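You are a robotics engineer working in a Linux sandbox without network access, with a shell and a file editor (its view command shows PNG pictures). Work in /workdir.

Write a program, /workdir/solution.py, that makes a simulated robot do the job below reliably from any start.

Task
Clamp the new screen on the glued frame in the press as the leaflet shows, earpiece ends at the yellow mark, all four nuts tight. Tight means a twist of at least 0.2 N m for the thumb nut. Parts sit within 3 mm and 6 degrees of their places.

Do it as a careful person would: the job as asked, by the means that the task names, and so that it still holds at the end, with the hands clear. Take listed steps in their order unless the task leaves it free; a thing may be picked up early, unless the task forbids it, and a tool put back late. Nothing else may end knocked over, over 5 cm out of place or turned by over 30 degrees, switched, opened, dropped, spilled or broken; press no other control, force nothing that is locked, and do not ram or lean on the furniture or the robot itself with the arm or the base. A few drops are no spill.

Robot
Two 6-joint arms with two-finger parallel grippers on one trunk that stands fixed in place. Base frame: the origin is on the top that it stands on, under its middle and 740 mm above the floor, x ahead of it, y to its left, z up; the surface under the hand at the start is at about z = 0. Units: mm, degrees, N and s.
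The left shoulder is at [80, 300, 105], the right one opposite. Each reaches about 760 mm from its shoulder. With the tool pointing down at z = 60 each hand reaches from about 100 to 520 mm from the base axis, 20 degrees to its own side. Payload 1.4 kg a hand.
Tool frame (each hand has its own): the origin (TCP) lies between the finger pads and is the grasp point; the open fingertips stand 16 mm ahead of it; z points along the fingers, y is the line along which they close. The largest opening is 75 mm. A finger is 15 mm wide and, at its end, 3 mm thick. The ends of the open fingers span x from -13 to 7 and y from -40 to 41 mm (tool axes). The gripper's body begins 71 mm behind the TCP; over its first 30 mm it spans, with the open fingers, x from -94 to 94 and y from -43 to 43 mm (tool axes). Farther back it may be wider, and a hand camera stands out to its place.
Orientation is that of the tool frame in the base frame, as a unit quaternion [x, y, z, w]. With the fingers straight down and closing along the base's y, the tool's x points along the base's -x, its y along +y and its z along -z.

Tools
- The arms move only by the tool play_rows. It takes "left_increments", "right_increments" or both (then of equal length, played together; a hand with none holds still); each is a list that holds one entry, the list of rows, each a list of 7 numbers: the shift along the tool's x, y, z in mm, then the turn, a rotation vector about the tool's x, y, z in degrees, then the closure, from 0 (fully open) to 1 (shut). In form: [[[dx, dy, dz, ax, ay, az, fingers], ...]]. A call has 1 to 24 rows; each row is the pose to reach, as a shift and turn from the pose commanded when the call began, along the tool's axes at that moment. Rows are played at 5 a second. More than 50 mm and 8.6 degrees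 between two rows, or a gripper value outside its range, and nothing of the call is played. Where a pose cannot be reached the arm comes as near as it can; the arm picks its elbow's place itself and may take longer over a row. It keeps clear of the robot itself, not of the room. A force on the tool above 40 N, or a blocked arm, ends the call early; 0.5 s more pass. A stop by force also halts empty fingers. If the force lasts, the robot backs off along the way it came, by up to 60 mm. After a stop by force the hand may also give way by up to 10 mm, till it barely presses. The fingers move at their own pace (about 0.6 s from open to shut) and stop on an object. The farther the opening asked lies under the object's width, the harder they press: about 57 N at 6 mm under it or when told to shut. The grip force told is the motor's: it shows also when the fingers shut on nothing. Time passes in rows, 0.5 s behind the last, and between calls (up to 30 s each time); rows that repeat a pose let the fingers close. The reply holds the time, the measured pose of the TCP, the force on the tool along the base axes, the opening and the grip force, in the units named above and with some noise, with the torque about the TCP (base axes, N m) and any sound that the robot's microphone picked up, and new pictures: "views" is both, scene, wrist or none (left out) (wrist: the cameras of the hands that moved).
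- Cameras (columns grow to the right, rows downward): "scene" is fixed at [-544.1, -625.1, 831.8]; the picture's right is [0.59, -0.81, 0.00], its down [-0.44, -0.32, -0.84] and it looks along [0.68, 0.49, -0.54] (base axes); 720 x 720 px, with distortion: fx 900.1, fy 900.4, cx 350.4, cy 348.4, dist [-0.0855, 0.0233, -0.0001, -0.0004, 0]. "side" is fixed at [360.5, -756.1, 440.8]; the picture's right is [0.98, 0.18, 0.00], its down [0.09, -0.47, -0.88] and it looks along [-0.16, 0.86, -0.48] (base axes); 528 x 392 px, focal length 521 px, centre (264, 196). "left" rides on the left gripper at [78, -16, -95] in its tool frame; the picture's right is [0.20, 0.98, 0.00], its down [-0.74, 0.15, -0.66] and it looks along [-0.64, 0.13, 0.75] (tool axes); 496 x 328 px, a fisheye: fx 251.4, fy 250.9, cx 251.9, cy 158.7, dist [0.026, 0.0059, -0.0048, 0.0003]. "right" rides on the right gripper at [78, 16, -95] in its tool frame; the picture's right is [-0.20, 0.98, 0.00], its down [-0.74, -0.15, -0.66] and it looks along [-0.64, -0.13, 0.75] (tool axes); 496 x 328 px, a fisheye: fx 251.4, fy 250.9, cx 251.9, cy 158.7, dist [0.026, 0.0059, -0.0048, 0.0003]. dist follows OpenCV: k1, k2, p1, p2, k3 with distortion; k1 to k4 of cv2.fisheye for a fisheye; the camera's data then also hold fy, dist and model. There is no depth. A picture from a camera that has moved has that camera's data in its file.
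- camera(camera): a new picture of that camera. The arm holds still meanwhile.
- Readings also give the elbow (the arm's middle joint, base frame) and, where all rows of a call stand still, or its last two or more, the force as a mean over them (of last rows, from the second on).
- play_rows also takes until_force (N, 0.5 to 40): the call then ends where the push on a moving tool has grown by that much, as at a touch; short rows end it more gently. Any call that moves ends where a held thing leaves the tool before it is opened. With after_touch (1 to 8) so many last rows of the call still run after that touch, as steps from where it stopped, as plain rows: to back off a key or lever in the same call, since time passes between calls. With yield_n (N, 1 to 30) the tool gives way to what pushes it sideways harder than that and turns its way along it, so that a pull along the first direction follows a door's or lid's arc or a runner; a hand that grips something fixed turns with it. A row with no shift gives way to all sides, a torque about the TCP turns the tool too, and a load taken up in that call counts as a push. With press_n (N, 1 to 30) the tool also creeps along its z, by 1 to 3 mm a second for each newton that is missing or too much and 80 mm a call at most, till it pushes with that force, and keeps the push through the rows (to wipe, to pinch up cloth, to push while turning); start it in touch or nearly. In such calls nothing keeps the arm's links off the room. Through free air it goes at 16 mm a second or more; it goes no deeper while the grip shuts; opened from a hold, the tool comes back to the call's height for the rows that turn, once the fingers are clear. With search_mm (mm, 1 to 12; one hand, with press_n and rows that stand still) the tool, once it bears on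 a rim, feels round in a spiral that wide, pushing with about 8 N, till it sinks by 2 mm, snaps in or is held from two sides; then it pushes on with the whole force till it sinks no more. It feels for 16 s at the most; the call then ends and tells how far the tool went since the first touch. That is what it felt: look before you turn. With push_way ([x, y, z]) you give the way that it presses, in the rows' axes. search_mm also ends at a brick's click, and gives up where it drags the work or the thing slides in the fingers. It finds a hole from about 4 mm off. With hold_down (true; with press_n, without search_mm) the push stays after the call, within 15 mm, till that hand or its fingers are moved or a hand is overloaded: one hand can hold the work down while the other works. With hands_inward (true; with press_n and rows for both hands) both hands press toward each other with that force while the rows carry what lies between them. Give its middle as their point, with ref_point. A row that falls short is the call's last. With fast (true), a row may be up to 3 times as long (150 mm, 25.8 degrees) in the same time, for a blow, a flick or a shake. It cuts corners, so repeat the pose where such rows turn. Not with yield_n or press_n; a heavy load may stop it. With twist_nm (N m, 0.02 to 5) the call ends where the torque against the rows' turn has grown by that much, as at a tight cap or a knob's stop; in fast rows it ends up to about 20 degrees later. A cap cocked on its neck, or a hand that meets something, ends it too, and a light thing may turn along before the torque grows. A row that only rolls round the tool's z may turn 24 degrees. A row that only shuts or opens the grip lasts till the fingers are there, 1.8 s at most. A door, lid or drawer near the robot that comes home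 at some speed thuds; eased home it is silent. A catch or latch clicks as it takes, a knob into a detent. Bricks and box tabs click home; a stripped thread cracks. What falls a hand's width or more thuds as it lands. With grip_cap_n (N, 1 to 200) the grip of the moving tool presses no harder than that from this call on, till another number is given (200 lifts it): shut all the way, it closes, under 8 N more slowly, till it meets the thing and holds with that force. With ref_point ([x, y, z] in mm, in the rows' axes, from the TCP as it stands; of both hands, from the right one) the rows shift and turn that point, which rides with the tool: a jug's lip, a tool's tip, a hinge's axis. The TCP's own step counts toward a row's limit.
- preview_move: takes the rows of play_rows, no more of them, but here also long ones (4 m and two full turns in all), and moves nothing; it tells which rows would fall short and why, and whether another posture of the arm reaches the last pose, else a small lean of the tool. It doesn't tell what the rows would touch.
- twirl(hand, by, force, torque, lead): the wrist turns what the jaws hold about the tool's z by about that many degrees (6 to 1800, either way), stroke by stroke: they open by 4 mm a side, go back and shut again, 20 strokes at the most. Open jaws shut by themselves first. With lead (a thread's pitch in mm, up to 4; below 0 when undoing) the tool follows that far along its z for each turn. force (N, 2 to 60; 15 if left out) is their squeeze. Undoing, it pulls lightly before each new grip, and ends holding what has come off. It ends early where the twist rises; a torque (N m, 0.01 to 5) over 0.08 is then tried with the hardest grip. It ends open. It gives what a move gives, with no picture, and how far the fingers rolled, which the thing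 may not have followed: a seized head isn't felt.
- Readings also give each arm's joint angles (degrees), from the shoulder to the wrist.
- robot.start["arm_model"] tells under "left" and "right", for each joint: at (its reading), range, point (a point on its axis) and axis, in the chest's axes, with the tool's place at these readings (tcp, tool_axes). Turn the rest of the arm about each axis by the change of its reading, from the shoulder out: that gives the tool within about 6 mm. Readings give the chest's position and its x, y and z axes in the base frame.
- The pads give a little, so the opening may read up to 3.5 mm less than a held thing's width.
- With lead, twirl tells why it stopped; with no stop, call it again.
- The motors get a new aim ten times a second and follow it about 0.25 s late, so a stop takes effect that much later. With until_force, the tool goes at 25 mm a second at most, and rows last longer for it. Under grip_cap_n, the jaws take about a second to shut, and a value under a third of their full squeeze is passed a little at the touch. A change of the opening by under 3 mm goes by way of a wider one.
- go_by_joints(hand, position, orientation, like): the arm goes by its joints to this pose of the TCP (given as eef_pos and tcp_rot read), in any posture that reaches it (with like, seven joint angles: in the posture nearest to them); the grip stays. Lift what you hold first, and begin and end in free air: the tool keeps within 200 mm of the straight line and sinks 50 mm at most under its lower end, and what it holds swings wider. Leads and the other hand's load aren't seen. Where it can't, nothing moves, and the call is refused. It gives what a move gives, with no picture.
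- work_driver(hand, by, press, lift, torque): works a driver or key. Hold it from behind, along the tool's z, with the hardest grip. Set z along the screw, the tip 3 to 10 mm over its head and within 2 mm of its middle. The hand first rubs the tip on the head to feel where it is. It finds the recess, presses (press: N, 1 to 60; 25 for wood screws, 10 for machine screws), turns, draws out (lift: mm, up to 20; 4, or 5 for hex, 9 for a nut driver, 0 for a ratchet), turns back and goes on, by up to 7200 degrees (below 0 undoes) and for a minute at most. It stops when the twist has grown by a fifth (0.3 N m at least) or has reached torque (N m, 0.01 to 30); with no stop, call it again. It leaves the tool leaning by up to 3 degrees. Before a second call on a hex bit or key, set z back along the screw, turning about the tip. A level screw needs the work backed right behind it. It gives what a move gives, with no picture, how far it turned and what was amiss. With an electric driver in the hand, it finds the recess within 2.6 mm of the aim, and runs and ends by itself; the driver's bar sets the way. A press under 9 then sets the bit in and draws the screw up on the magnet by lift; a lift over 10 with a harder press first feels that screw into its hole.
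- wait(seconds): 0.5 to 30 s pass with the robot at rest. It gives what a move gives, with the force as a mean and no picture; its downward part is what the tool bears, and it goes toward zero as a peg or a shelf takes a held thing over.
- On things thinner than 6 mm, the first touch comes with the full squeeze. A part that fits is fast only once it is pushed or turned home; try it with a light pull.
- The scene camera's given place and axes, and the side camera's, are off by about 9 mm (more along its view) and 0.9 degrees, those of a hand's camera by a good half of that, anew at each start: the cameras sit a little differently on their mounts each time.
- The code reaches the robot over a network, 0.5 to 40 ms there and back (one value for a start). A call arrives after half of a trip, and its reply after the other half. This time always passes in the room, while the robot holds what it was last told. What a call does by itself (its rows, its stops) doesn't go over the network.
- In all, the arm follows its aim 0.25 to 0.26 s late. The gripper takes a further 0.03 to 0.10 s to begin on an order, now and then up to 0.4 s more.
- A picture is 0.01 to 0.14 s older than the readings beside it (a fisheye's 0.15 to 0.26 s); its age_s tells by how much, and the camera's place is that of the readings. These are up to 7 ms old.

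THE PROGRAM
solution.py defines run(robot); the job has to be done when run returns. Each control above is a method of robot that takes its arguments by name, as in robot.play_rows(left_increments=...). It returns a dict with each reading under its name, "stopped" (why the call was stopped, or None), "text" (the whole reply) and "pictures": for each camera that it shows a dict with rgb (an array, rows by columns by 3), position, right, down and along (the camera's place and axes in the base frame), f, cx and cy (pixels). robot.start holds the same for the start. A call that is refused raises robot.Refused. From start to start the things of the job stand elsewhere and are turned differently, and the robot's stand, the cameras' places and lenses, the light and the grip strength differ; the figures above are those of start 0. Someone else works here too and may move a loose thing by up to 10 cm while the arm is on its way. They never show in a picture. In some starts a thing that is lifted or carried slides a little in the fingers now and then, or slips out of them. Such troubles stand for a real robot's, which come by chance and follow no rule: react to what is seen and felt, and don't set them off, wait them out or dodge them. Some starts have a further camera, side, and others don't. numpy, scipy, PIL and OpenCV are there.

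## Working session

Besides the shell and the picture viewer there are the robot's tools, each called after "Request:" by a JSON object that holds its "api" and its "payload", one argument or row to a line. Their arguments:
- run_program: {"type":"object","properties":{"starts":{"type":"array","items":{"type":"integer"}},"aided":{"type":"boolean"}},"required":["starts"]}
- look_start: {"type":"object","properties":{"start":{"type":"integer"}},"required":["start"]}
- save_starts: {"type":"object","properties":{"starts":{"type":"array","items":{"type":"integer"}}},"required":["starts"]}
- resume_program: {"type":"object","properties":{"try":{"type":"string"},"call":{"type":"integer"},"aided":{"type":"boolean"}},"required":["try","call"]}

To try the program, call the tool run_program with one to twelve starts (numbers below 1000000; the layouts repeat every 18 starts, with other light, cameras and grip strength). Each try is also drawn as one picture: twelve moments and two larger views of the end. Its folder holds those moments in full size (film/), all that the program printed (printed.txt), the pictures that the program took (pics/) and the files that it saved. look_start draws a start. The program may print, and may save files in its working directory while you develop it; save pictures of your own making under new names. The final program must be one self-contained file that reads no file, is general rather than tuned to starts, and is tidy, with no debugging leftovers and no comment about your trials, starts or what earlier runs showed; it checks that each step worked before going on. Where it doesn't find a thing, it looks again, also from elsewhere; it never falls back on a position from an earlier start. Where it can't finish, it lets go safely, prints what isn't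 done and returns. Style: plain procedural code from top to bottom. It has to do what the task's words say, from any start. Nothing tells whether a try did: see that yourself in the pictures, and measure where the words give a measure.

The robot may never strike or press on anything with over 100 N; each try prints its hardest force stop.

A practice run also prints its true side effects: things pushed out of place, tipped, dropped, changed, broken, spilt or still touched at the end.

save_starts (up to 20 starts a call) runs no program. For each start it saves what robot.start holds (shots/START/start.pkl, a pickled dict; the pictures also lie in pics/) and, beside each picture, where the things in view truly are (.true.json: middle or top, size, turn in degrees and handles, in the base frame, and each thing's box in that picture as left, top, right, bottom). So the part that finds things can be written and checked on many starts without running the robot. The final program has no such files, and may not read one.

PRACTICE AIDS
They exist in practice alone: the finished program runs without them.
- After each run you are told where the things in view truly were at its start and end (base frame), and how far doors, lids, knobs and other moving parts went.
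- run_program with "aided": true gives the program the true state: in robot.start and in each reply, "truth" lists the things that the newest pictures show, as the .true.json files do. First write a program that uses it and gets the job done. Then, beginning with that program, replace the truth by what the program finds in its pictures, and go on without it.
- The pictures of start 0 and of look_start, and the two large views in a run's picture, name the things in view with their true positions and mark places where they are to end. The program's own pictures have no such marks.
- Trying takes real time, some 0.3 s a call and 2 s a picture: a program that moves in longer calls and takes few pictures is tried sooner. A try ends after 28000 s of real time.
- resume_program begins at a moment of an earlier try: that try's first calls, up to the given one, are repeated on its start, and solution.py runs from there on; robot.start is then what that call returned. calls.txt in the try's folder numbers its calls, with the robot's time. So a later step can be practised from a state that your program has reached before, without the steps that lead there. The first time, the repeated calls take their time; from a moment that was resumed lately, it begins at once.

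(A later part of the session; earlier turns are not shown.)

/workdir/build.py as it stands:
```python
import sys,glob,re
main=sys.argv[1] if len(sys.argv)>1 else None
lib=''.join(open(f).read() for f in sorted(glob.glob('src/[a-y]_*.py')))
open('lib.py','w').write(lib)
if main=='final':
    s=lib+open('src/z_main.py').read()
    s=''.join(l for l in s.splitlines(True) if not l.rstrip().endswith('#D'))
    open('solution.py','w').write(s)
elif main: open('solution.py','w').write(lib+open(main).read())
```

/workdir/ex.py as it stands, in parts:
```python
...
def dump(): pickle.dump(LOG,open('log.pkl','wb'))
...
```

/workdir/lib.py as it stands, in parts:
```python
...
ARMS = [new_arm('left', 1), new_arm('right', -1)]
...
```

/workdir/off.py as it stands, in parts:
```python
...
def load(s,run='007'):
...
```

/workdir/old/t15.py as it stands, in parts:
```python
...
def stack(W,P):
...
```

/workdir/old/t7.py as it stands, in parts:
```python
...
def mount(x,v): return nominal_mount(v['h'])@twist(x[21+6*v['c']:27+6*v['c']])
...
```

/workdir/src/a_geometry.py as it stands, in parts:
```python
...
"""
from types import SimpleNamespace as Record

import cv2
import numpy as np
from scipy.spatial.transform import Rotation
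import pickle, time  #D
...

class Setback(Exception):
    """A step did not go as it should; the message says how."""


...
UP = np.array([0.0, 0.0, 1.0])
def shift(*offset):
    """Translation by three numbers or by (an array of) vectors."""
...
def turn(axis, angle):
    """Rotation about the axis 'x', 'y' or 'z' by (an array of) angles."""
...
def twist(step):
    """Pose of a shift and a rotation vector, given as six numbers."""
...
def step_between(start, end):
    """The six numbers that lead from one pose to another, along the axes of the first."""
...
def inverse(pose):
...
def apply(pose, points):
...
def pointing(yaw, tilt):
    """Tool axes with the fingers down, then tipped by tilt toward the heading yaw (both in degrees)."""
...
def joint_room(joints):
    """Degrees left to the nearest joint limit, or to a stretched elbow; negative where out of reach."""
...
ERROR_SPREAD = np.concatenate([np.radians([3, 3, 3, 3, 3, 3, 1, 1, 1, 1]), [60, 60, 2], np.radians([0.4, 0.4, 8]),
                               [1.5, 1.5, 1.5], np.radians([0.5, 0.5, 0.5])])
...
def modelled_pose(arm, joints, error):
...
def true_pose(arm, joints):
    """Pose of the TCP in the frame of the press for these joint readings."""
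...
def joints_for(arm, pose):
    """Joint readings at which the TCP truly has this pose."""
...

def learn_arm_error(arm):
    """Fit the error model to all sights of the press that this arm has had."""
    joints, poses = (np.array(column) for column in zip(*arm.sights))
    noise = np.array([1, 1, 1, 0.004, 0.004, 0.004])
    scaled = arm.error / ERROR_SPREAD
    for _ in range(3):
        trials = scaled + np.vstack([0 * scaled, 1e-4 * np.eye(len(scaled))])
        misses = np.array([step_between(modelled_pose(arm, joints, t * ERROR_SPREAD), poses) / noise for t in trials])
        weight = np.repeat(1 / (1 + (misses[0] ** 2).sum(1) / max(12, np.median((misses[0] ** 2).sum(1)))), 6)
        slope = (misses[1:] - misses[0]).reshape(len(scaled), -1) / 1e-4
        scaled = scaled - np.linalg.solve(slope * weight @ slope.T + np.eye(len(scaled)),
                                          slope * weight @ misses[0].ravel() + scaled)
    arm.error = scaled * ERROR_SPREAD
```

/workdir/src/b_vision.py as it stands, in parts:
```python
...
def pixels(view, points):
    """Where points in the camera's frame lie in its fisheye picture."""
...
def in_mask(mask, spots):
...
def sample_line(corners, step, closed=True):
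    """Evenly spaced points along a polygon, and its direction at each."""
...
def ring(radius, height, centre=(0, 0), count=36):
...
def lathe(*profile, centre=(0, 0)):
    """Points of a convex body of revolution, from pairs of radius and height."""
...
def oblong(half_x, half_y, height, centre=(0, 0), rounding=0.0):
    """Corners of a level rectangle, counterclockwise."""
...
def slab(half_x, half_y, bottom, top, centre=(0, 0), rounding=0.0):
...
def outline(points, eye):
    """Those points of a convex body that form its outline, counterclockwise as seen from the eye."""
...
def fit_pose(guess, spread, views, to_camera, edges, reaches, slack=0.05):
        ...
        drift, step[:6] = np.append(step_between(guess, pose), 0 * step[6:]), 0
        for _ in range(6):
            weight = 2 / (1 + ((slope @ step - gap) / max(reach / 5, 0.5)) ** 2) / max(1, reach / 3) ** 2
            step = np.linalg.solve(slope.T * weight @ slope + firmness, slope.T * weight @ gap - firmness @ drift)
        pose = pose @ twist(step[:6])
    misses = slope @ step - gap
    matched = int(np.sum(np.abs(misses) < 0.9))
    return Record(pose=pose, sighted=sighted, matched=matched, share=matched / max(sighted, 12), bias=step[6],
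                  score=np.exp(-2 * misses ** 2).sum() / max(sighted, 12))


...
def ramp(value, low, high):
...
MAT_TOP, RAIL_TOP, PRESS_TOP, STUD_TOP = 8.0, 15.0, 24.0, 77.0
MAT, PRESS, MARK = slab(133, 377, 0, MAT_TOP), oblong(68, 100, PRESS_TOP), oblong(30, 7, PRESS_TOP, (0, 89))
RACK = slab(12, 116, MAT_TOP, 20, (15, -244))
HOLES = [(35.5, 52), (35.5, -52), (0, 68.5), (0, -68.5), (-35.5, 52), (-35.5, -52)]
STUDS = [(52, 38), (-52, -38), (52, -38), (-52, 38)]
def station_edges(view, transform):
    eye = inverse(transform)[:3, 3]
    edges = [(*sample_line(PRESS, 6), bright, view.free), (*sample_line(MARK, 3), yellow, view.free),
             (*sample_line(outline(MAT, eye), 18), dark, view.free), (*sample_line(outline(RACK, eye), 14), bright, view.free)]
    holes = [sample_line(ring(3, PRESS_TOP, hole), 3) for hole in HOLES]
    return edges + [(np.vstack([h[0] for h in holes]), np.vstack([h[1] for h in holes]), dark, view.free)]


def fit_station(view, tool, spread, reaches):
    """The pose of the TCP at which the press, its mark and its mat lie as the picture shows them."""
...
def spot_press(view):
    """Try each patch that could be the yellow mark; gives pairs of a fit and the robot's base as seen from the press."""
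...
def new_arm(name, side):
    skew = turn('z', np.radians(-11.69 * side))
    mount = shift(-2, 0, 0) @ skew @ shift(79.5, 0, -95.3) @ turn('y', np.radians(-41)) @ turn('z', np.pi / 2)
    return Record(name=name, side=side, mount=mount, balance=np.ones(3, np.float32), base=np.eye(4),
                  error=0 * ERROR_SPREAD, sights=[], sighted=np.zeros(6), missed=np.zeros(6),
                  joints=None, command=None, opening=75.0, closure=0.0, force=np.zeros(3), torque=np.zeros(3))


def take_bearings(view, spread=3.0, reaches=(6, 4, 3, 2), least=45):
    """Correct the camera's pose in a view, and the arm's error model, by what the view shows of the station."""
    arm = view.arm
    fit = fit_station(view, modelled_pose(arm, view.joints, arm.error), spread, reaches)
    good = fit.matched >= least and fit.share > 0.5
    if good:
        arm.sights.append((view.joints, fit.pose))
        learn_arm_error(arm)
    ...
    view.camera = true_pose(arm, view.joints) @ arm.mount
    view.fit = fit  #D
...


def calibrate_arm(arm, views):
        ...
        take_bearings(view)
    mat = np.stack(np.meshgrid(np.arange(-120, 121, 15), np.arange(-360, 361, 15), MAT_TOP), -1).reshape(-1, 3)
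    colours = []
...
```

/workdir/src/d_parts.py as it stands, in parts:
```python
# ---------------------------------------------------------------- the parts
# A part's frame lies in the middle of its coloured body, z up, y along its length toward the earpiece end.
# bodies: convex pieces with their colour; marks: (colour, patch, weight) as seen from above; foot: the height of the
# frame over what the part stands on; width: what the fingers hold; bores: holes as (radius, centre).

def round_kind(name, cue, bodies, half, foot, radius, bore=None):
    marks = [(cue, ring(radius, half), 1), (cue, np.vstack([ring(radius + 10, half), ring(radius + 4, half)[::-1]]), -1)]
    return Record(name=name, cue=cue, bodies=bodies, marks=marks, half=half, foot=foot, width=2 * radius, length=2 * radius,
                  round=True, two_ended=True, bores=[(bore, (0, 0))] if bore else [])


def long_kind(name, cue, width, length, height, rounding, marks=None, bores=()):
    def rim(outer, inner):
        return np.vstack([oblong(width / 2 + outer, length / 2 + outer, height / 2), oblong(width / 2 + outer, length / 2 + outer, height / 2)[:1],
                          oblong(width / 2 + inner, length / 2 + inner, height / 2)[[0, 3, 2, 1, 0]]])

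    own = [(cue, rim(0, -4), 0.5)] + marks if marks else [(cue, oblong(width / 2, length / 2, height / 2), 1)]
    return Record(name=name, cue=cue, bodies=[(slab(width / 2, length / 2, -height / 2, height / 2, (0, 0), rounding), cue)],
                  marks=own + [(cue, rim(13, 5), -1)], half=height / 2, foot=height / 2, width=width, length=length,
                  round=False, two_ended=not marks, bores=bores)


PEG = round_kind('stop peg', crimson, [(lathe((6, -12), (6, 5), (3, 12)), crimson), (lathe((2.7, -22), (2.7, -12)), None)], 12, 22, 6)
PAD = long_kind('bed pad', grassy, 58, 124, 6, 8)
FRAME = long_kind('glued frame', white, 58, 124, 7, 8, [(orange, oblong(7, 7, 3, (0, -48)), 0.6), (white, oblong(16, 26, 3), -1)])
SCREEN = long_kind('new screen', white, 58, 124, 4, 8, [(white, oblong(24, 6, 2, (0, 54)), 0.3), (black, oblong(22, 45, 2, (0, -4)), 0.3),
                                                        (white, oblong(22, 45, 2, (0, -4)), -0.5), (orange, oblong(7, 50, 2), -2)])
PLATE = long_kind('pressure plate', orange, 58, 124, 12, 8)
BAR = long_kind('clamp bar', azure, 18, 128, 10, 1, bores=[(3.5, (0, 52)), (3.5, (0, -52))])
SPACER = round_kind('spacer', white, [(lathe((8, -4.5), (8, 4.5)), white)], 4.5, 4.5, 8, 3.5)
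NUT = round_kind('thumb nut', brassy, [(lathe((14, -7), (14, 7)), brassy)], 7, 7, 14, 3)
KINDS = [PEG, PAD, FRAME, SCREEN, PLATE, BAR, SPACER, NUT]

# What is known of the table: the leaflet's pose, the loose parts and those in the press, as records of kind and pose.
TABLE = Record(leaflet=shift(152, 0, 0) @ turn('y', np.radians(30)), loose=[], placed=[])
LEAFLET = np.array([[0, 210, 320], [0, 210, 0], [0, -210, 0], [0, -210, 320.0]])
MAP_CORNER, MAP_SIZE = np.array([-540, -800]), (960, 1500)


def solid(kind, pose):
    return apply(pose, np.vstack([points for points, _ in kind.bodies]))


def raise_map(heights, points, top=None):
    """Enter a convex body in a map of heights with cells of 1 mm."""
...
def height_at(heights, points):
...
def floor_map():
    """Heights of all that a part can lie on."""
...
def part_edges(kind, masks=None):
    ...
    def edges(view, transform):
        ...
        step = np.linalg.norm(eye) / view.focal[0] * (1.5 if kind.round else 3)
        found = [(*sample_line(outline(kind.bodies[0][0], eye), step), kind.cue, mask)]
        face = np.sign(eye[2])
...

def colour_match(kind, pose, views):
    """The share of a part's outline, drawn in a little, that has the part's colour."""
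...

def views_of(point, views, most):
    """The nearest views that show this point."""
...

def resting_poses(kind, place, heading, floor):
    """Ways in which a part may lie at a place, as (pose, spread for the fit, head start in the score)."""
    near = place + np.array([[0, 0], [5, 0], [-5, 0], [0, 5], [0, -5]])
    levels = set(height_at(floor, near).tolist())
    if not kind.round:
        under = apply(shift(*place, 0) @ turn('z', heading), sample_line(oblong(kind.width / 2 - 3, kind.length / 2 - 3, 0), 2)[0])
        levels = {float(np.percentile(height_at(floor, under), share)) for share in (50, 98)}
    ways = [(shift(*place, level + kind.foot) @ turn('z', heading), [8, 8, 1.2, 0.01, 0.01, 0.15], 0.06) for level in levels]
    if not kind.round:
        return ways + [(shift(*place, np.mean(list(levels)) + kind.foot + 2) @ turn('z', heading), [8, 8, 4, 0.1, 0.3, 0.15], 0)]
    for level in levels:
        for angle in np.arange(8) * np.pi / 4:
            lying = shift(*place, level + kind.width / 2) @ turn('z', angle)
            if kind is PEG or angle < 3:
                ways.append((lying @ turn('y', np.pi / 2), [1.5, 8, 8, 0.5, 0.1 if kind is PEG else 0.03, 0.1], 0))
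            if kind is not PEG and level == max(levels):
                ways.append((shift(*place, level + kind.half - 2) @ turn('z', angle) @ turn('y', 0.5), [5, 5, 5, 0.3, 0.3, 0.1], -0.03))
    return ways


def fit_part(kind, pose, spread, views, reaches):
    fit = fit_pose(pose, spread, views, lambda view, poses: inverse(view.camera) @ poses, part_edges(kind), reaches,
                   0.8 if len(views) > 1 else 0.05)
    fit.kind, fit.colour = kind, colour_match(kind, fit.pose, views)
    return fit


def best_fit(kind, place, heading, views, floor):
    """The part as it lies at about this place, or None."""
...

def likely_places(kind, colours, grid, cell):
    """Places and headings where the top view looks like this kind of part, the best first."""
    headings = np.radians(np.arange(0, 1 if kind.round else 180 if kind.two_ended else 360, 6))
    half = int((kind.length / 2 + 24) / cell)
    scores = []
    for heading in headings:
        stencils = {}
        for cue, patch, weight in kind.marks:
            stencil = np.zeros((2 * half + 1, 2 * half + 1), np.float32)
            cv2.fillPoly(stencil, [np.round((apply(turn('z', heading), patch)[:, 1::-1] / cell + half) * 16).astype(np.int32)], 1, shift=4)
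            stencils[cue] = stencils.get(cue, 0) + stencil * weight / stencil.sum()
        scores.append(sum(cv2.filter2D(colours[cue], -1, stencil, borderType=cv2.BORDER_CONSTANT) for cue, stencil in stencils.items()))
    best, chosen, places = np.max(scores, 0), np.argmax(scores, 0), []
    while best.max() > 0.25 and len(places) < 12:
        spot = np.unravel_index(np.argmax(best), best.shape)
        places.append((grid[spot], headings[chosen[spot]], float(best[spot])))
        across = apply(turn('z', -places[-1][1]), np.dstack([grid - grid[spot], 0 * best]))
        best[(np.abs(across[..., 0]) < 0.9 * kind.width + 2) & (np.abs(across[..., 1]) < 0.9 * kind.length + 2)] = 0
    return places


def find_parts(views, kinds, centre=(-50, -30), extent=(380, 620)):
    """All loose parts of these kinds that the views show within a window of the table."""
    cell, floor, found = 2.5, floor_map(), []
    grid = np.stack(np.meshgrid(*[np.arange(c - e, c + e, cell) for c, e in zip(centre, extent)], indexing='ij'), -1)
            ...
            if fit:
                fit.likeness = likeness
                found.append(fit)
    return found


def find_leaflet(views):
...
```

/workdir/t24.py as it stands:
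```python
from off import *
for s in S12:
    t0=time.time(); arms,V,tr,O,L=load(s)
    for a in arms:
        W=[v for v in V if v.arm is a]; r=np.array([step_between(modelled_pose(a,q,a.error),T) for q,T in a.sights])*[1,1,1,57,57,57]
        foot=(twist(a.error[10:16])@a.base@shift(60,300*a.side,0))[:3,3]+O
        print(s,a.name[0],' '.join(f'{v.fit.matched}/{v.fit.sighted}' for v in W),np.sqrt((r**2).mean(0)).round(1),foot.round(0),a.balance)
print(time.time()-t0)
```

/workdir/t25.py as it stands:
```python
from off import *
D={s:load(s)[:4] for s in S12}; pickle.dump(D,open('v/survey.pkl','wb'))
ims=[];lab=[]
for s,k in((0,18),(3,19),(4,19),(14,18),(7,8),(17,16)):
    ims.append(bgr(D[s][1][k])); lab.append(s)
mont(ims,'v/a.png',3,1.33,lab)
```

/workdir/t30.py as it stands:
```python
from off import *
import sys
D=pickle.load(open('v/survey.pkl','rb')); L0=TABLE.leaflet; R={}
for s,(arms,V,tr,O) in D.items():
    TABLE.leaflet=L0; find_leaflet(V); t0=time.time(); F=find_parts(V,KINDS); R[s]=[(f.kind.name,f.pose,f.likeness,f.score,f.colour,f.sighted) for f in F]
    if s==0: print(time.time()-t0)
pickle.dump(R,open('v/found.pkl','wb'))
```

```bash
cd /workdir && python3 - <<'E'
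s=open('/workdir/src/b_vision.py').read()
s=s.replace("slab(133, 377, 0, MAT_TOP)","slab(135, 380, 0, MAT_TOP)").replace("RACK = slab(12, 116, MAT_TOP, 20, (15, -244))","RACK = oblong(13, 117, 20, (15, -245))")
s=s.replace("(*sample_line(outline(RACK, eye), 14), bright, view.free)]","(*sample_line(RACK, 12), white, view.free)]").replace("outline(MAT, eye), 18)","outline(MAT, eye), 12)")
s=s.replace("""                  score=np.exp(-2 * misses ** 2).sum() / max(sighted, 12))
""","""                  score=np.exp(-2 * misses ** 2).sum() / max(sighted, 12), certainty=(slope.T * weight @ slope)[:6, :6])
""")
a=s.index('def take_bearings'); b=s.index('    mat = np.stack(np.meshgrid')
s=s[:a]+'''def add_sight(arm, joints, fit):
    """Learn from a fitted pose of the TCP, in each direction as much as its picture tells."""
    doubt = inverse(fit.certainty / 10 + 1e-6 * np.eye(6)) + np.diag(np.repeat([0.7, 0.003], 3) ** 2)
    arm.sights.append((joints, fit.pose, np.linalg.cholesky(inverse(doubt))))
    learn_arm_error(arm)
    arm.sighted, arm.missed = joints, step_between(modelled_pose(arm, joints, arm.error), fit.pose)


def take_bearings(view, spread=3.0, reaches=(6, 4, 3, 2), least=25):
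    """Correct the camera's pose in a view, and the arm's error model, by what the view shows of the station."""
    arm = view.arm
    fit = fit_station(view, modelled_pose(arm, view.joints, arm.error), spread, reaches)
    good = fit.matched >= least and fit.share > 0.55
    if good:
        add_sight(arm, view.joints, fit)
    view.camera = true_pose(arm, view.joints) @ arm.mount
    view.fit = fit  #D
    return good


def calibrate_arm(arm, views):
    """Find the press in a round of views, then the arm's errors and the camera's colour cast. False if it is not seen."""
    found = [(fit, base, view) for view in views for fit, base in spot_press(view) if fit.matched > 120]
    if not found:
        return False
    fit, arm.base, first = max(found, key=lambda entry: entry[0].matched)
    add_sight(arm, first.joints, fit)
    for least in (110, 60, 25):
        before = len(arm.sights)
        for view in sorted(views, key=lambda view: np.linalg.norm(view.joints - first.joints)):
            take_bearings(view, least / 8, (14, 10, 8, 6, 4, 3, 2) if least > 25 else (8, 6, 4, 3, 2), least)
        if len(arm.sights) > before:
            del arm.sights[:before]
'''+s[b:]
open('/workdir/src/b_vision.py','w').write(s)
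s=open('/workdir/src/a_geometry.py').read()
a=s.index('def learn_arm_error')
s=s[:a]+'''def learn_arm_error(arm):
    """Fit the error model to all sights of the press that this arm has had."""
    joints, poses, scales = (np.array(column) for column in zip(*arm.sights))
    scaled = arm.error / ERROR_SPREAD
    for _ in range(3):
        trials = scaled + np.vstack([0 * scaled, 1e-4 * np.eye(len(scaled))])
        misses = np.array([step_between(modelled_pose(arm, joints, trial * ERROR_SPREAD), poses) for trial in trials])
        misses = np.einsum('tni,nij->tnj', misses, scales)
        squares = (misses[0] ** 2).sum(1)
        weight = np.repeat(1 / (1 + squares / max(15, np.median(squares))), 6)
        slope = (misses[1:] - misses[0]).reshape(len(scaled), -1) / 1e-4
        scaled = scaled - np.linalg.solve(slope * weight @ slope.T + np.eye(len(scaled)),
                                          slope * weight @ misses[0].ravel() + scaled)
    arm.error = scaled * ERROR_SPREAD
'''
open('/workdir/src/a_geometry.py','w').write(s)

s=open('/workdir/src/d_parts.py').read()
a=s.index('# A part\'s frame'); b=s.index('KINDS = ')
s=s[:a]+'''# A part's frame lies in the middle of its coloured body, z up, y along its length toward the earpiece end.
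# body: its convex hull; foot: the height of its frame over what it stands on; bores: its holes, as radius and centre;
# marks: what it looks like from above, as colour, points and weight.

def patch(half_x, half_y, height, centre=(0, 0)):
    grid = np.meshgrid(np.arange(-half_x, half_x + 0.1, 2), np.arange(-half_y, half_y + 0.1, 2), height)
    return np.stack(grid, -1).reshape(-1, 3) + [*centre, 0]


def round_kind(name, cue, body, foot, bore):
    radius, _, half = body.max(0)
    marks = [(cue, np.vstack([ring(share * radius, half) for share in (0.6, 0.8)]), 1),
             (cue, np.vstack([ring(radius + gap, 0) for gap in (6, 9)]), -1)]
    return Record(name=name, cue=cue, body=body, marks=marks, half=half, foot=foot, width=2 * radius, length=2 * radius,
                  round=True, symmetric=True, bores=[(bore, (0, 0))] if bore else [])


def long_kind(name, cue, width, length, height, rounding, marks=(), bores=()):
    def rim(gap):
        return sample_line(oblong(width / 2 + gap, length / 2 + gap, height / 2, rounding=rounding), 2)[0]

    own = [(cue, rim(-1.2), 0.6), *marks] if marks else [(cue, patch(width / 2 - 2, length / 2 - 2, height / 2), 1)]
    return Record(name=name, cue=cue, body=slab(width / 2, length / 2, -height / 2, height / 2, rounding=rounding),
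                  marks=own + [(cue, np.vstack([rim(8), rim(12)]), -1)], half=height / 2, foot=height / 2, width=width,
                  length=length, round=False, symmetric=not marks, bores=bores)


PEG = round_kind('stop peg', crimson, lathe((6, -12), (6, 5), (3, 12)), 22, None)
PAD = long_kind('bed pad', grassy, 58, 124, 6, 8)
FRAME = long_kind('glued frame', white, 58, 124, 7, 8, [(orange, patch(5, 5, 1, (0, -48)), 0.6)])
SCREEN = long_kind('new screen', white, 58, 124, 4, 8, [
    (white, np.vstack([patch(22, 0, 2, (0, y)) for y in (49.5, 59)]), 0.5), (white, patch(20, 0, 2, (0, -49.5)), -0.4),
    (orange, patch(4, 52, 2), -4)])
PLATE = long_kind('pressure plate', orange, 58, 124, 12, 8)
BAR = long_kind('clamp bar', azure, 18, 128, 10, 1, bores=[(3.5, (0, 52)), (3.5, (0, -52))])
SPACER = round_kind('spacer', white, lathe((8, -4.5), (8, 4.5)), 4.5, 3.5)
NUT = round_kind('thumb nut', brassy, lathe((14, -7), (14, 7)), 7, 3)
'''+s[b:]
s=s.replace('''    return apply(pose, np.vstack([points for points, _ in kind.bodies]))''','''    return apply(pose, np.vstack([kind.body, ring(2.5, -kind.foot)]))''')
s=s.replace("kind.bodies[0][0]","kind.body")
a=s.index('def colour_match'); b=s.index('def views_of')
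s=s[:a]+'''def mean_colour(cue, points, view):
    """How strongly the points that a view shows have a colour: the sum and their number."""
    spots = pixels(view, apply(inverse(view.camera), points))
    column, row = np.round(spots[in_mask(view.free, spots)]).astype(int).T
    return cue(view.rgb[row, column]).sum(), len(row)


def colour_match(kind, pose, views):
    """How well the colours in the views fit a part at this pose, from about 0 to 1."""
    def mean(cue, points_for):
        total, count = np.sum([mean_colour(cue, apply(pose, points_for(view)), view) for view in views], 0)
        return total / max(count, 6)

    def drawn_in(view):
        points, _ = sample_line(outline(kind.body, (inverse(pose) @ view.camera)[:3, 3]), 2)
        return points * (1 - 2.5 / np.abs(kind.body).max(0))

    if kind.symmetric:
        return mean(kind.cue, drawn_in)
    return sum(weight * mean(cue, lambda view: points) for cue, points, weight in kind.marks)


'''+s[b:]
a=s.index('def resting_poses'); b=s.index('def fit_part')
s=s[:a]+'''def resting_poses(kind, place, heading, floor):
    """Ways in which a part may lie at a place, as (pose, spread for the fit, head start in the score)."""
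    under = patch(kind.width / 2, kind.length / 2, 0)
    under = apply(turn('z', heading), under[np.linalg.norm(under, axis=1) < (kind.width / 2 + 4 if kind.round else 999)])
    heights = height_at(floor, under[:, :2] + place)
    levels = set(heights[np.linalg.norm(under, axis=1) < 7].tolist())
    ways = [(shift(*place, level + kind.foot) @ turn('z', heading), [8, 8, 1.2, 0.01, 0.01, 0.15], 0.06) for level in levels]
    if kind.round:
        for level in levels:
            for angle in np.arange(8 if kind is PEG else 4) * np.pi / 4:
                ways.append((shift(*place, level + kind.width / 2) @ turn('z', angle) @ turn('y', np.pi / 2),
                             [1.5, 8, 8, 0.5, 0.1 if kind is PEG else 0.02, 0.1], 0))
    if kind is not PEG and np.ptp(heights) > 3:
        # Over a step it may lean: the lowest plane that clears the floor under it, for a few middles of weight.
        angle, rise = (a.ravel() for a in np.meshgrid(np.arange(48) * np.pi / 24, np.tan(np.radians(np.arange(2, 46, 2)))))
        slopes = np.stack([np.cos(angle), np.sin(angle)], 1) * rise[:, None]
        lifts = (heights - slopes @ under[:, :2].T).max(1)
        for k in {np.argmin(lifts + slopes @ middle[:2]) for middle in ring(4, 0, count=4)}:
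            lean = turn('z', angle[k]) @ turn('y', -np.arctan(rise[k])) @ turn('z', heading - angle[k])
            if rise[k] > 0.05:
                ways.append((shift(*place, lifts[k] + kind.foot) @ lean,
                             [5, 5, 2, 0.2, 0.2, 0.1] if kind.round else [8, 8, 2, 0.03, 0.08, 0.15], 0.02))
    if not kind.symmetric:
        ways += [(pose @ turn('z', np.pi), spread, bonus) for pose, spread, bonus in ways]
    return ways


'''+s[b:]
a=s.index('def likely_places'); b=s.index('def find_parts')
s=s[:a]+'''def likely_places(kind, colours, grid, cell):
    """Places and headings where the top view looks like this kind of part, the best first."""
    headings = np.radians(np.arange(0, 1 if kind.round else 180 if kind.symmetric else 360, 6))
    half = int((kind.length / 2 + 24) / cell)
    scores = []
    for heading in headings:
        stencils = {cue: np.zeros((2 * half + 1, 2 * half + 1), np.float32) for cue, _, _ in kind.marks}
        for cue, points, weight in kind.marks:
            cells = np.round(apply(turn('z', heading), points)[:, :2] / cell).astype(int) + half
            np.add.at(stencils[cue], tuple(cells.T), weight / len(points))
        scores.append(sum(cv2.filter2D(colours[cue], -1, stencil, borderType=cv2.BORDER_CONSTANT)
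                          for cue, stencil in stencils.items()))
    best, chosen, places = np.max(scores, 0), np.argmax(scores, 0), []
    while best.max() > 0.25 and len(places) < (12 if kind.round else 4):
        spot = np.unravel_index(np.argmax(best), best.shape)
        places.append((grid[spot], headings[chosen[spot]], float(best[spot])))
        across = apply(turn('z', -places[-1][1]), np.dstack([grid - grid[spot], 0 * best]))
        best[(np.abs(across[..., 0]) < 0.8 * kind.width + 8) & (np.abs(across[..., 1]) < 0.8 * kind.length + 8)] = 0
    return places


'''+s[b:]
s=s.replace("cell, floor, found = 2.5,","cell, floor, found = 3.0,")
open('/workdir/src/d_parts.py','w').write(s)
E
python3 build.py; sed -i 's/for q,T in a.sights/for q,T,W in a.sights/' t24.py; python3 t24.py | cut -c1-150 | head -8; python3 t25.py; python3 t30.py; python3 t31.py | cut -c1-420
```

```text
0 l 32/39 39/47 41/48 34/42 197/206 160/175 139/160 286/296 251/268 150/183 [0.9 0.3 0.6 0.1 0.2 0.2] [ 68. 306.  -6.] [1.02 1.03 1.18]
0 r 0/0 15/18 36/48 0/0 94/99 83/85 71/82 232/253 296/349 261/303 [0.7 0.4 0.8 0.1 0.2 0.3] [  71. -300.   -3.] [1.02 0.98 1.08]
2 l 34/37 46/47 45/49 46/49 237/246 183/201 170/187 308/318 235/253 138/166 [0.5 0.4 0.4 0.1 0.1 0.1] [ 48. 303.  -2.] [0.83 0.85 0.89]
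2 r 0/0 12/14 33/44 0/0 88/93 76/81 76/78 208/223 289/339 266/299 [0.9 0.4 0.7 0.1 0.2 0.1] [  63. -299.   -4.] [0.78 0.77 0.81]
3 l 37/39 48/48 56/57 49/49 196/209 200/208 186/201 178/191 174/189 166/204 [0.8 0.4 0.2 0.1 0.2 0.2] [ 57. 298.  -2.] [0.91 0.97 1.06]
3 r 0/0 17/19 33/46 0/0 83/95 80/96 72/85 185/203 278/308 244/282 [1.  0.5 0.6 0.1 0.2 0.1] [  52. -297.   -4.] [1.12 1.13 1.25]
4 l 43/46 52/58 149/152 55/55 206/214 234/245 211/245 177/185 152/165 132/173 [0.6 0.6 0.4 0.1 0.2 0.2] [ 54. 300.  -3.] [0.92 0.98 1.1 ]
4 r 0/0 13/18 25/39 0/0 83/94 69/79 66/72 148/164 306/348 225/256 [0.6 0.6 0.5 0.1 0.2 0.2] [  69. -309.   -1.] [0.69 0.73 0.81]
6.542301177978516
   off 10 stop peg [ 132. -157.   25.] [ 5.8 -0.9 -5.2] 0 0 [0.7  0.92 0.91]
stop peg 74 min [0.39 0.73 0.53] med [0.76 0.91 0.96] err [0.12 0.3  0.6 ] [1.09 0.82 1.32]
    others 70 [(3, [-72, 606], 90, 0.72, 0.6, 0.94), (12, [-99, 599], 86, 0.73, 0.6, 0.92), (9, [-104, 596], 89, 0.74, 0.63, 0.86), (5, [-99, 596], 88, 0.69, 0.54, 0.94), (15, [-71, 603], 87, 0.76, 0.52, 0.88)]
bed pad 12 min [0.99 0.69 0.98] med [0.99 0.77 1.  ] err [ 1.94  0.6  -1.88] [0.97 0.64 0.94]
    others 0 []
   MISSED 4 glued frame [  0. 205.  19.]
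   MISSED 17 glued frame [  0. 205.  19.]
glued frame 10 min [0.61 0.71 0.65] med [0.68 0.83 0.74] err [ 0.21  0.59 -2.68] [0.43 0.73 0.44]
    others 38 [(2, [-90, 205], 1, 0.55, 0.84, 0.56), (0, [-91, 205], 1, 0.56, 0.82, 0.56), (9, [64, -159], 5, 0.69, 0.2, 0.68), (0, [63, -160], 5, 0.69, 0.17, 0.67), (2, [66, -167], 1, 0.69, 0.13, 0.64)]
new screen 12 min [0.91 0.83 0.9 ] med [1.   0.87 1.03] err [-1.14  0.15 -2.33] [0.58 0.18 0.79]
    others 36 [(4, [0, 205], 0, 0.69, 0.88, 0.88), (3, [0, 206], 0, 0.57, 0.84, 0.72), (0, [65, -332], 1, 0.58, 0.22, 0.59), (0, [-35, -157], 4, 0.55, 0.23, 0.6), (7, [-34, -156], 5, 0.56, 0.21, 0.59)]
pressure plate 12 min [0.86 0.68 0.95] med [0.97 0.81 0.99] err [ 0.95 -0.01  0.31] [0.79 0.33 0.52]
    others 0 []
   off 5 clamp bar [-145.  317.   12.] [-1.6  0.6 -0.1] 13 6 [0.97 0.84 0.99]
clamp bar 24 min [0.9  0.69 0.92] med [0.98 0.84 0.99] err [-0.07  0.09  0.48] [0.58 0.38 0.65]
    others 9 [(12, [-4, 331], 0, 0.28, 0.1, 0.6), (4, [-6, 333], 0, 0.29, 0.08, 0.6), (3, [-6, 332], 0, 0.28, 0.08, 0.59), (17, [-5, 328], 0, 0.27, 0.09, 0.55), (15, [-5, 326], 0, 0.28, 0.08, 0.54)]
   off 0 spacer [-117. -389.    5.] [-0.1  2.6  5.4] 26 0 [0.84 0.83 0.96]
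   off 2 spacer [ 220. -246.    5.] [2.2 0.2 2.9] 90 0 [0.9  0.69 0.87]
   off 5 spacer [-237. -257.    5.] [-0.6  0.1  2.8] 90 0 [0.94 0.69 1.  ]
   off 9 spacer [ 140. -408.    5.] [0.7 1.5 3.7] 90 0 [0.88 0.58 0.9 ]
   off 12 spacer [-264. -314.    5.] [-1.1 -1.1  2.5] 90 0 [0.91 0.67 0.99]
   off 14 spacer [-184.   12.    5.] [-0.7 -0.5  3.3] 90 0 [0.9  0.66 1.  ]
   off 15 spacer [-195. -200.    5.] [-0.5 -0.2  3. ] 90 0 [0.93 0.66 0.98]
   off 15 spacer [-185. -296.    5.] [0.3 1.1 4.7] 90 0 [0.88 0.66 0.93]
spacer 47 min [0.59 0.56 0.67] med [0.9  0.68 0.88] err [-0.05  0.33  0.78] [0.92 0.98 1.45]
    others 97 [(17, [-178, -181], 0, 0.97, 0.63, 0.82), (14, [-73, 259], 0, 0.79, 0.55, 1.0), (7, [-111, 259], 0, 0.78, 0.51, 1.0), (5, [-70, 259], 0, 0.74, 0.47, 0.96), (10, [-73, 260], 90, 0.75, 0.42, 1.0)]
thumb nut 1 min [0.91 0.67 0.68] med [0.91 0.67 0.68] err [-2.65 -0.48 -0.97] [0. 0. 0.]
    others 128 [(7, [11, 501], 90, 0.29, 0.34, 0.31), (0, [56, 495], 90, 0.32, 0.18, 0.43), (7, [-13, 575], 0, 0.26, 0.24, 0.43), (14, [-57, 552], 0, 0.26, 0.24, 0.42), (15, [101, 557], 0, 0.39, 0.21, 0.31), (5, [63, 503], 0, 0.27, 0.22, 0.41), (3, [-106, 470], 0, 0.29, 0.22, 0.38), (9, [-131, 579], 90, 0.3, 0.26, 0.33), (12, [-5, 458], 90, 0.26, 0.29, 0.34), (3, [-78, 567], 0, 0.27, 0.2, 0.41), (3, [-26, 579], 0, 0.
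```

```bash
cd /workdir
python3 - <<'E'
s=open('/workdir/src/d_parts.py').read()
s=s.replace("""    levels = set(heights[np.linalg.norm(under, axis=1) < 7].tolist())
""","""    levels = set(heights[np.linalg.norm(under, axis=1) < 7].tolist()) if kind.round else {heights.max()}
""")
s=s.replace("""def find_parts(views, kinds, centre=(-50, -30), extent=(380, 620)):
    \"\"\"All loose parts of these kinds that the views show within a window of the table.\"\"\"
    cell, floor, found = 3.0, floor_map(), []""","""def overlaps(part, other):
    \"\"\"Whether the middle of a part lies in another, seen from above.\"\"\"
    hull = cv2.convexHull(solid(other.kind, other.pose)[:, :2].astype(np.float32))
    return cv2.pointPolygonTest(hull, part.pose[:2, 3].tolist(), True) > -4


def wanted(kind):
    \"\"\"How many parts of a kind are not yet in the press.\"\"\"
    return len(kind.goals) - sum(part.kind is kind for part in TABLE.placed)


def find_parts(views, kinds, centre=(-50, -30), extent=(380, 620)):
    \"\"\"Add to the loose parts those of these kinds that the views show within a window of the table.\"\"\"
    cell, floor, found = 3.0, floor_map(), []""")
s=s.replace("""            if fit:
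                fit.likeness = likeness
                found.append(fit)
    return found
""","""            if fit and fit.score > 0.45 and fit.colour > 0.45:
                fit.merit += 0.5 * min(likeness, 0.9) + (0 if kind.round else 0.3)
                found.append(fit)
    for part in sorted(found, key=lambda fit: -fit.merit):
        known = sum(other.kind is part.kind for other in TABLE.loose)
        rivals = TABLE.loose + [other for other in TABLE.placed if other.kind is part.kind]
        if known < wanted(part.kind) and not any(overlaps(part, other) for other in rivals):
            TABLE.loose.append(part)
""")
s=s.replace("len(places) < (12 if kind.round else 4)","len(places) < (12 if kind.round else 4 if kind.symmetric else 8)")
s=s.replace("""KINDS = [PEG, PAD, FRAME, SCREEN, PLATE, BAR, SPACER, NUT]
""","""KINDS = [PEG, PAD, FRAME, SCREEN, PLATE, BAR, SPACER, NUT]   # in the order of the leaflet

PEG.goals = [shift(x, y, PRESS_TOP + PEG.half) for x, y in HOLES]
PAD.goals, FRAME.goals, SCREEN.goals, PLATE.goals = ([shift(0, 0, height)] for height in (27, 33.5, 39, 47))
BAR.goals = [shift(0, y, 58) @ turn('z', np.pi / 2) for y in (38, -38)]
SPACER.goals = [shift(x, y, 67.5) for x, y in STUDS]
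NUT.goals = [shift(x, y, STUD_TOP + NUT.half - 2) for x, y in STUDS]
""")
open('/workdir/src/d_parts.py','w').write(s)
s=open('/workdir/src/b_vision.py').read()
s=s.replace("return Record(name=name, side=side, mount=mount,","return Record(name=name, side=side, mount=mount, held=None,")
open('/workdir/src/b_vision.py','w').write(s)
s=open('/workdir/src/a_geometry.py').read()
s=s.replace("from types import SimpleNamespace as Record\n","").replace('''class Setback(Exception):''','''class Record:
    """A bundle of named values."""

    def __init__(self, **values):
        self.__dict__.update(values)


class Setback(Exception):''').replace('"""\n\nimport cv2','"""\nimport cv2')
open('/workdir/src/a_geometry.py','w').write(s)
E
cat > src/e_planning.py <<'E'


# ---------------------------------------------------------------- room for the gripper

# A finger at depths along the tool's z: its back edge (x) and its thickness. Its front face is at x = 5.5.
FINGER_DEPTH = np.array([-62, -51, -47, -38, -21, -12, 0, 16.0])
FINGER_BACK = np.array([-98, -98, -80, -60, -40, -31, -20, -6.0])
FINGER_THICKNESS = np.array([26, 24.5, 22, 18, 11, 7.7, 5.7, 3.0])
MARGINS = (1.5, 4, 8)
HOVER = 45.0


def gripper_points(opening, arm):
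    """Points on the gripper, its camera and its wrist, in tool axes."""
    points = []
    for depth in (16, 12, 7, 1, -5, -12, -19, -26, -33, -40, -46, -51, -62):
        back, thick = np.interp(depth, FINGER_DEPTH, FINGER_BACK), np.interp(depth, FINGER_DEPTH, FINGER_THICKNESS)
        for x in np.linspace(back, 5.5, int((5.5 - back) / 7) + 2):
            across = np.linspace(0, thick, int(thick / 7) + 2) if x in (back, 5.5) else (0, thick)
            points += [(x, side * (opening / 2 + y), depth) for y in across for side in (-1, 1)]
    points += [(x, y, z) for x in np.linspace(-98, 5, 9) for y in np.linspace(-56, 56, 9) for z in (-64, -100)]
    camera = apply(arm.mount, np.stack(np.meshgrid(*[[-13, 0, 13]] * 3), -1).reshape(-1, 3))
    stalk = np.linspace(arm.mount[:3, 3] + [0, 0, 2], [-15, 0, -108], 12)
    wrist = np.vstack([ring(radius, depth, (-44, 0), 12) for radius, depth in ((35, -125), (60, -150), (70, -200))])
    return np.vstack([points, camera, stalk, wrist])


def foot_of(arm):
    return twist(arm.error[10:16]) @ arm.base @ shift(60, 300 * arm.side, 0)


def obstacle_maps(without=None):
    """Heights of all that stands in the way but one part, widened by each of the margins."""
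    heights = floor_map()
    for stud in STUDS:
        raise_map(heights, ring(3, STUD_TOP, stud))
    for part in TABLE.loose:
        if part is not without:
            points = solid(part.kind, part.pose)
            for top in np.linspace(points[:, 2].min(), points[:, 2].max(), 1 if part.kind.round else 6, endpoint=False)[::-1]:
                piece = points if part.kind.round else sample_line(points[len(part.kind.body) // 2:len(part.kind.body)], 3)[0]
                higher = piece[piece[:, 2] > top]
                raise_map(heights, higher, None if part.kind.round else higher[:, 2].min() + np.ptp(piece[:, 2]) / 6)
    for rise in range(0, 320, 8):
        edge = apply(TABLE.leaflet, [[-4, -215, rise], [-4, 215, rise]])
        raise_map(heights, np.vstack([edge, edge + [150, 0, 0]]), edge[0, 2] + 7)
    feet = [foot_of(arm) for arm in ARMS]
    for foot in feet:
        raise_map(heights, apply(foot, ring(48, 70)))
        raise_map(heights, apply(foot, ring(58, 160)) * [1, 1, 1])
    raise_map(heights, apply(shift((feet[0] + feet[1])[:3, 3] / 2) @ turn('z', np.arctan2(*(feet[0] - feet[1])[:2, 3] * [-1, 1])),
                             ring(62, 400, (-45, 0))))
    discs = [np.hypot(*np.ogrid[-int(m):int(m) + 1, -int(m):int(m) + 1]) <= m for m in MARGINS]
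    return [cv2.dilate(heights, disc.astype(np.uint8)) for disc in discs]


def crowding(poses, points, maps):
    """0 where the points have room all round, more where they have less, infinite where they would touch."""
    placed = apply(poses, points)
    remoteness = ramp(np.linalg.norm(points - [0, 0, 10], axis=1), 15, 90)
    cost = np.zeros(len(poses))
    for heights, margin, price in zip(maps, MARGINS, (np.inf, 2.0, 0.7)):
        cost[np.any(placed[..., 2] < height_at(heights, placed) + 2 * margin * remoteness, axis=1)] += price
    return cost


def pose_costs(arm, poses, opening, maps):
    """How awkward it is for an arm to come straight down to each of these poses; infinite where it cannot."""
    room = np.minimum(joint_room(joints_for(arm, poses)), joint_room(joints_for(arm, shift(HOVER * UP) @ poses)) + 2)
    cost = np.where(room > 3.5, 3 * ramp(-room, -10, -3) ** 2, np.inf)
    cost += ramp(np.linalg.norm(poses[:, :2, 3] - foot_of(arm)[:2, 3], axis=1), 350, 650) * 1.5
    usable = np.isfinite(cost)
    cost[usable] += crowding(poses[usable], gripper_points(opening, arm), maps)
    return cost


# ---------------------------------------------------------------- choosing a grasp

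FINGER_FACE = np.array([(x, 0, z) for z in np.arange(16, -12, -1.0)
                        for x in np.arange(5.5, np.interp(z, FINGER_DEPTH, FINGER_BACK), -1.0)])
TIP_HEIGHT = {PEG: 4.0, PAD: 0.0, FRAME: -1.5, SCREEN: -2.0}   # of the fingertips over a part's underside, if not 2 mm


def pinch(yaw, tilt, half, tip):
    """Tool pose, from a body's middle, with the fingertips at a height over its underside and the pads centred on it."""
    face = apply(pointing(yaw, tilt), FINGER_FACE)
    lowest = face[:, 2].min()
    middle = face[face[:, 2] < lowest + min(2 * half - tip, 12)].mean(0)
    return shift(-middle[0], -middle[1], tip - half - lowest) @ pointing(yaw, tilt)


def turns_of(kind):
    """The turns about its z that leave a part looking the same."""
    return turn('z', np.radians(np.arange(0, 360, 10 if kind.round else 180 if kind.symmetric else 360)))


def upright(kind, pose):
    """The same pose, described with the part's z up where its two faces are alike."""
    return pose @ turn('y', np.pi) if pose[2, 2] < 0 and kind in (SPACER, NUT, BAR) else pose


def grasps(part):
    """Ways to take a part, as (its possible poses, the tool's pose in the part's frame, a price)."""
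    kind, pose = part.kind, upright(part.kind, part.pose)
    if pose[2, 2] > 0.5:
        tilts = (-30, -20, -10, 0, 7, 14, 21, 28, 35, 42)
        offsets = (0,) if kind.round else (0, -8, 8, -16, 16, -24, 24) if kind is BAR else (0, -7, 7, -14, 14)
        return [(pose @ turns_of(kind), shift(0, offset, 0) @ pinch(yaw, tilt, kind.half, TIP_HEIGHT.get(kind, 2.0)),
                 ((tilt - 8) / 25) ** 2 + (offset / 18) ** 2)
                for yaw in ((0,) if kind.round else (90,) if kind.symmetric else (90, -90)) for tilt in tilts for offset in offsets]
    ways = []   # a round part on its side: the fingers close across it and lean along its axis
    axis = pose[:3, 2]
    heading = np.degrees(np.arctan2(axis[1], axis[0]))
    level = shift(pose[:3, 3]) @ turn('z', np.radians(heading)) @ turn('y', np.arccos(axis[2]))
    for lying in [level] if kind is PEG else [level, level @ turn('y', np.pi)]:
        for yaw in (0, 180):
            for tilt in (-34, -30, -25, -20, 35, 40, 44, 48):
                tool = shift(apply(lying, [[0, 0, -2 if kind is PEG else 0]])[0]) @ pinch(heading + yaw, tilt, kind.width / 2, 1.5)
                ways.append(((lying @ turn('z', np.radians(yaw)))[None], inverse(lying @ turn('z', np.radians(yaw))) @ tool, 1.0))
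    return ways


def best_place(arm, kind, grasp, goals, maps):
    """The cheapest of these goals for a part in this grasp, as (cost, goal, the tool's pose there)."""
    poses = (np.array(goals)[:, None] @ turns_of(kind) @ grasp).reshape(-1, 4, 4)
    cost = pose_costs(arm, poses, kind.width + 7, maps)
    best = int(np.argmin(cost))
    return cost[best], goals[best // len(turns_of(kind))], poses[best]


def open_width(kind):
    return min(75.0, kind.width + 20)


def plan_transfer(part, goals, arms=ARMS):
    """The cheapest way to take a part to one of these goals, or None."""
    maps, plans = obstacle_maps(part), []
    for arm in arms:
        for poses, grasp, price in grasps(part):
            costs = pose_costs(arm, poses @ grasp, open_width(part.kind), maps)
            if np.isfinite(costs.min()):
                cost, goal, _ = best_place(arm, part.kind, grasp, goals, maps)
                plans.append(Record(arm=arm, part=part, pose=poses[np.argmin(costs)], grasp=grasp, goal=goal,
                                    cost=price + 0.7 * costs.min() + cost))
    return min((plan for plan in plans if np.isfinite(plan.cost)), key=lambda plan: plan.cost, default=None)
E
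python3 build.py; python3 t25.py; cat > t33.py <<'E'
from off import *
D=pickle.load(open('v/survey.pkl','rb')); L0=TABLE.leaflet; R={}
for s,(arms,V,tr,O) in D.items():
    lib.ARMS[:]=arms; TABLE.leaflet=L0; TABLE.loose=[]; TABLE.placed=[]; find_leaflet(V); find_parts(V,KINDS)
    R[s]=(TABLE.leaflet,[(KINDS.index(p.kind),p.pose,p.merit) for p in TABLE.loose])
    print(s,[sum(p.kind is k for p in TABLE.loose) for k in KINDS],[min([round(p.merit,2) for p in TABLE.loose if p.kind is k]+[9]) for k in KINDS],[ (p.kind.name[-5:],p.pose[:3,3].round().tolist(),round(np.degrees(np.arccos(p.pose[2,2])))) for p in TABLE.loose if p.kind is NUT and p.pose[2,2]<.98],[round(p.pose[1,1],2) for p in TABLE.loose if not p.kind.symmetric])
pickle.dump(R,open('v/found.pkl','wb'))
E
python3 t33.py | sed 's/np.float64//g'; cat > t34.py <<'E'
from off import *
D=pickle.load(open('v/survey.pkl','rb')); R=pickle.load(open('v/found.pkl','rb'))
def tl(G): return round(np.degrees(np.arctan2(G[0,2]*np.sign(G[1,1]) if abs(G[1,1])>.5 else -G[1,2]*np.sign(G[0,1]),-G[2,2])))
for s,(arms,V,tr,O) in D.items():
    lib.ARMS[:]=arms; TABLE.leaflet=R[s][0]; TABLE.loose=[Record(kind=KINDS[k],pose=T) for k,T,m in R[s][1]]; TABLE.placed=[]; o=[]; t0=time.time()
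    for k in KINDS:
        goals=list(k.goals)
        for p in [p for p in TABLE.loose if p.kind is k]:
            pl=plan_transfer(p,goals)
            if pl is None: o.append(f'{k.name[-5:]}:NONE{p.pose[:2,3].round().astype(int).tolist()}t{np.degrees(np.arccos(p.pose[2,2])):.0f}'); g=goals[0]
            else: o.append(f'{pl.arm.name[0]}{tl(pl.grasp)}/{pl.cost:.0f}'); g=pl.goal
            goals=[x for x in goals if x is not g]; TABLE.loose.remove(p); TABLE.placed.append(Record(kind=k,pose=g))
        o.append('|')
    print(s,O[:2],' '.join(o),round(time.time()-t0))
E
python3 t34.py
```

```text
0 [6, 1, 1, 1, 1, 2, 4, 4] [(1.57), (1.93), (1.82), (1.99), (1.89), (1.86), (1.38), (1.33)] [] [(1.0), (1.0)]
2 [6, 1, 1, 1, 1, 2, 4, 4] [(1.39), (1.93), (1.83), (2.01), (1.92), (1.82), (1.19), (1.18)] [] [(1.0), (1.0)]
3 [6, 1, 1, 1, 1, 2, 4, 3] [(1.52), (1.93), (1.76), (2.06), (1.87), (1.9), (1.27), (1.49)] [] [(1.0), (1.0)]
4 [6, 1, 1, 1, 1, 2, 4, 3] [(1.41), (1.97), (1.72), (2.04), (1.81), (1.97), (1.16), (1.21)] [] [(1.0), (1.0)]
5 [6, 1, 1, 1, 1, 2, 4, 4] [(1.53), (1.91), (1.8), (2.03), (1.88), (1.91), (1.39), (1.31)] [] [(1.0), (1.0)]
7 [6, 1, 1, 1, 1, 2, 4, 4] [(1.16), (1.95), (1.84), (2.02), (1.89), (1.87), (1.44), (1.25)] [] [(1.0), (1.0)]
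9 [6, 1, 1, 1, 1, 2, 4, 2] [(1.37), (1.97), (1.76), (1.99), (1.92), (1.91), (1.29), (1.1)] [] [(1.0), (1.0)]
10 [6, 1, 1, 1, 1, 2, 4, 3] [(1.6), (1.87), (1.61), (2.0), (2.0), (1.92), (1.33), (1.26)] [('b nut', [-143.0, -146.0, 11.0], 49)] [(1.0), (1.0)]
12 [6, 1, 1, 1, 1, 2, 4, 4] [(1.6), (1.82), (1.8), (2.02), (1.97), (1.9), (1.32), (1.3)] [] [(1.0), (1.0)]
14 [6, 1, 1, 1, 1, 2, 4, 3] [(1.54), (1.92), (1.83), (2.04), (1.79), (1.77), (1.41), (1.18)] [] [(1.0), (1.0)]
15 [6, 1, 1, 1, 1, 2, 4, 4] [(1.53), (1.89), (1.76), (2.06), (1.74), (1.91), (1.31), (1.18)] [('b nut', [-143.0, -79.0, 10.0], 48), ('b nut', [-145.0, -367.0, 12.0], 34)] [(1.0), (1.0)]
17 [6, 1, 1, 1, 1, 2, 4, 4] [(1.61), (1.86), (1.71), (1.98), (1.96), (1.93), (1.3), (1.23)] [] [(1.0), (1.0)]
0 [390. 100.] l7/0 l7/0 r14/1 l7/0 l14/1 r21/2 | d pad:NONE[91, 205]t1 | l7/3 | l7/3 | r28/3 | l7/0 l7/0 | r14/1 r28/1 r28/2 l35/2 | b nut:NONE[-29, -195]t0 l7/2 l7/0 l42/4 | 5
2 [390. 100.] r14/1 r0/2 r21/2 r35/2 r28/2 l14/1 | d pad:NONE[91, 205]t2 | l7/3 | l7/3 | r28/4 | l7/0 l14/0 | l7/0 pacer:NONE[222, -246]t90 r14/1 pacer:NONE[-145, -145]t89 | r21/1 l21/1 l14/1 l21/3 | 4
3 [340. 100.] r7/1 l7/0 l7/0 l21/1 l7/0 r14/1 | d pad:NONE[90, 206]t0 | l7/3 | l7/3 | r21/2 | l7/0 l7/0 | r14/0 r28/1 l21/1 r28/2 | l7/2 r28/2 l14/2 | 4
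4 [340. 150.] l7/0 l7/0 r14/1 l0/0 l0/1 p peg:NONE[-167, -101]t91 | d pad:NONE[91, 205]t1 | l7/3 | l7/3 | r28/3 | l7/0 l7/0 | l21/1 l7/1 r28/3 pacer:NONE[-149, -297]t91 | l7/2 l7/1 l7/1 | 4
5 [390. 100.] r14/1 r21/2 r-10/2 r35/3 l21/2 l14/1 | d pad:NONE[91, 205]t1 | l7/3 | l7/3 | l7/2 | l28/2 l14/1 | l7/0 r21/1 pacer:NONE[-238, -257]t90 r35/2 | r21/3 l7/2 r35/3 l21/2 | 4
7 [390.  50.] r7/0 r7/1 r14/1 r28/2 r21/2 r42/4 | d pad:NONE[91, 206]t1 | l7/3 | l7/3 | r21/4 | l7/1 l7/0 | l7/0 r-10/1 l28/2 r28/2 | r14/2 r-20/3 r28/2 l21/2 | 4
9 [390. 100.] l7/0 l21/1 p peg:NONE[217, -246]t0 r0/1 r21/2 p peg:NONE[-156, -50]t98 | d pad:NONE[91, 205]t1 | l7/3 | l7/3 | r28/4 | p bar:NONE[-67, 384]t27 l7/0 | r14/1 l7/0 l14/0 pacer:NONE[141, -407]t90 | l14/2 l7/2 | 4
10 [390. -50.] r7/0 r7/0 r7/0 l7/0 l21/2 r35/2 | d pad:NONE[91, 205]t1 | l14/3 | l14/4 | plate:NONE[147, -297]t11 | l14/1 l28/2 | r7/0 r14/0 r14/0 r21/1 | b nut:NONE[-78, -379]t0 l28/2 r7/0 | 4
12 [390. 100.] l7/0 r14/1 l21/1 l7/0 l21/2 r21/2 | d pad:NONE[90, 206]t1 | l7/3 | l7/3 | r28/5 | l7/1 l7/0 | l7/0 r21/1 pacer:NONE[-265, -315]t90 r35/2 | l14/2 l7/2 l14/1 l21/2 | 5
14 [340.  50.] r7/0 r0/0 l7/0 r7/1 r14/1 p peg:NONE[-193, -353]t0 | d pad:NONE[91, 205]t2 | l7/3 | l7/3 | r35/7 | l-30/7 l7/0 | r7/0 r14/1 r21/1 pacer:NONE[-185, 11]t90 | l7/2 r14/1 r21/3 | 4
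15 [340. 100.] l0/1 r7/0 l7/0 r7/0 l7/1 r42/3 | d pad:NONE[90, 205]t1 | l7/3 | l7/3 | r28/3 | l7/0 l7/0 | l7/0 l70/4 r60/6 l14/0 | l7/2 r-20/2 b nut:NONE[-143, -79]t48 b nut:NONE[-145, -367]t34 | 5
17 [340. -50.] r7/0 l0/0 r7/0 r7/0 p peg:NONE[-205, -272]t0 r7/1 | d pad:NONE[91, 204]t1 | l7/3 | l7/4 | r7/3 | l7/0 l21/1 | r0/0 r0/0 l14/1 r14/1 | b nut:NONE[-56, -298]t0 r7/2 r7/2 r7/1 | 4
```

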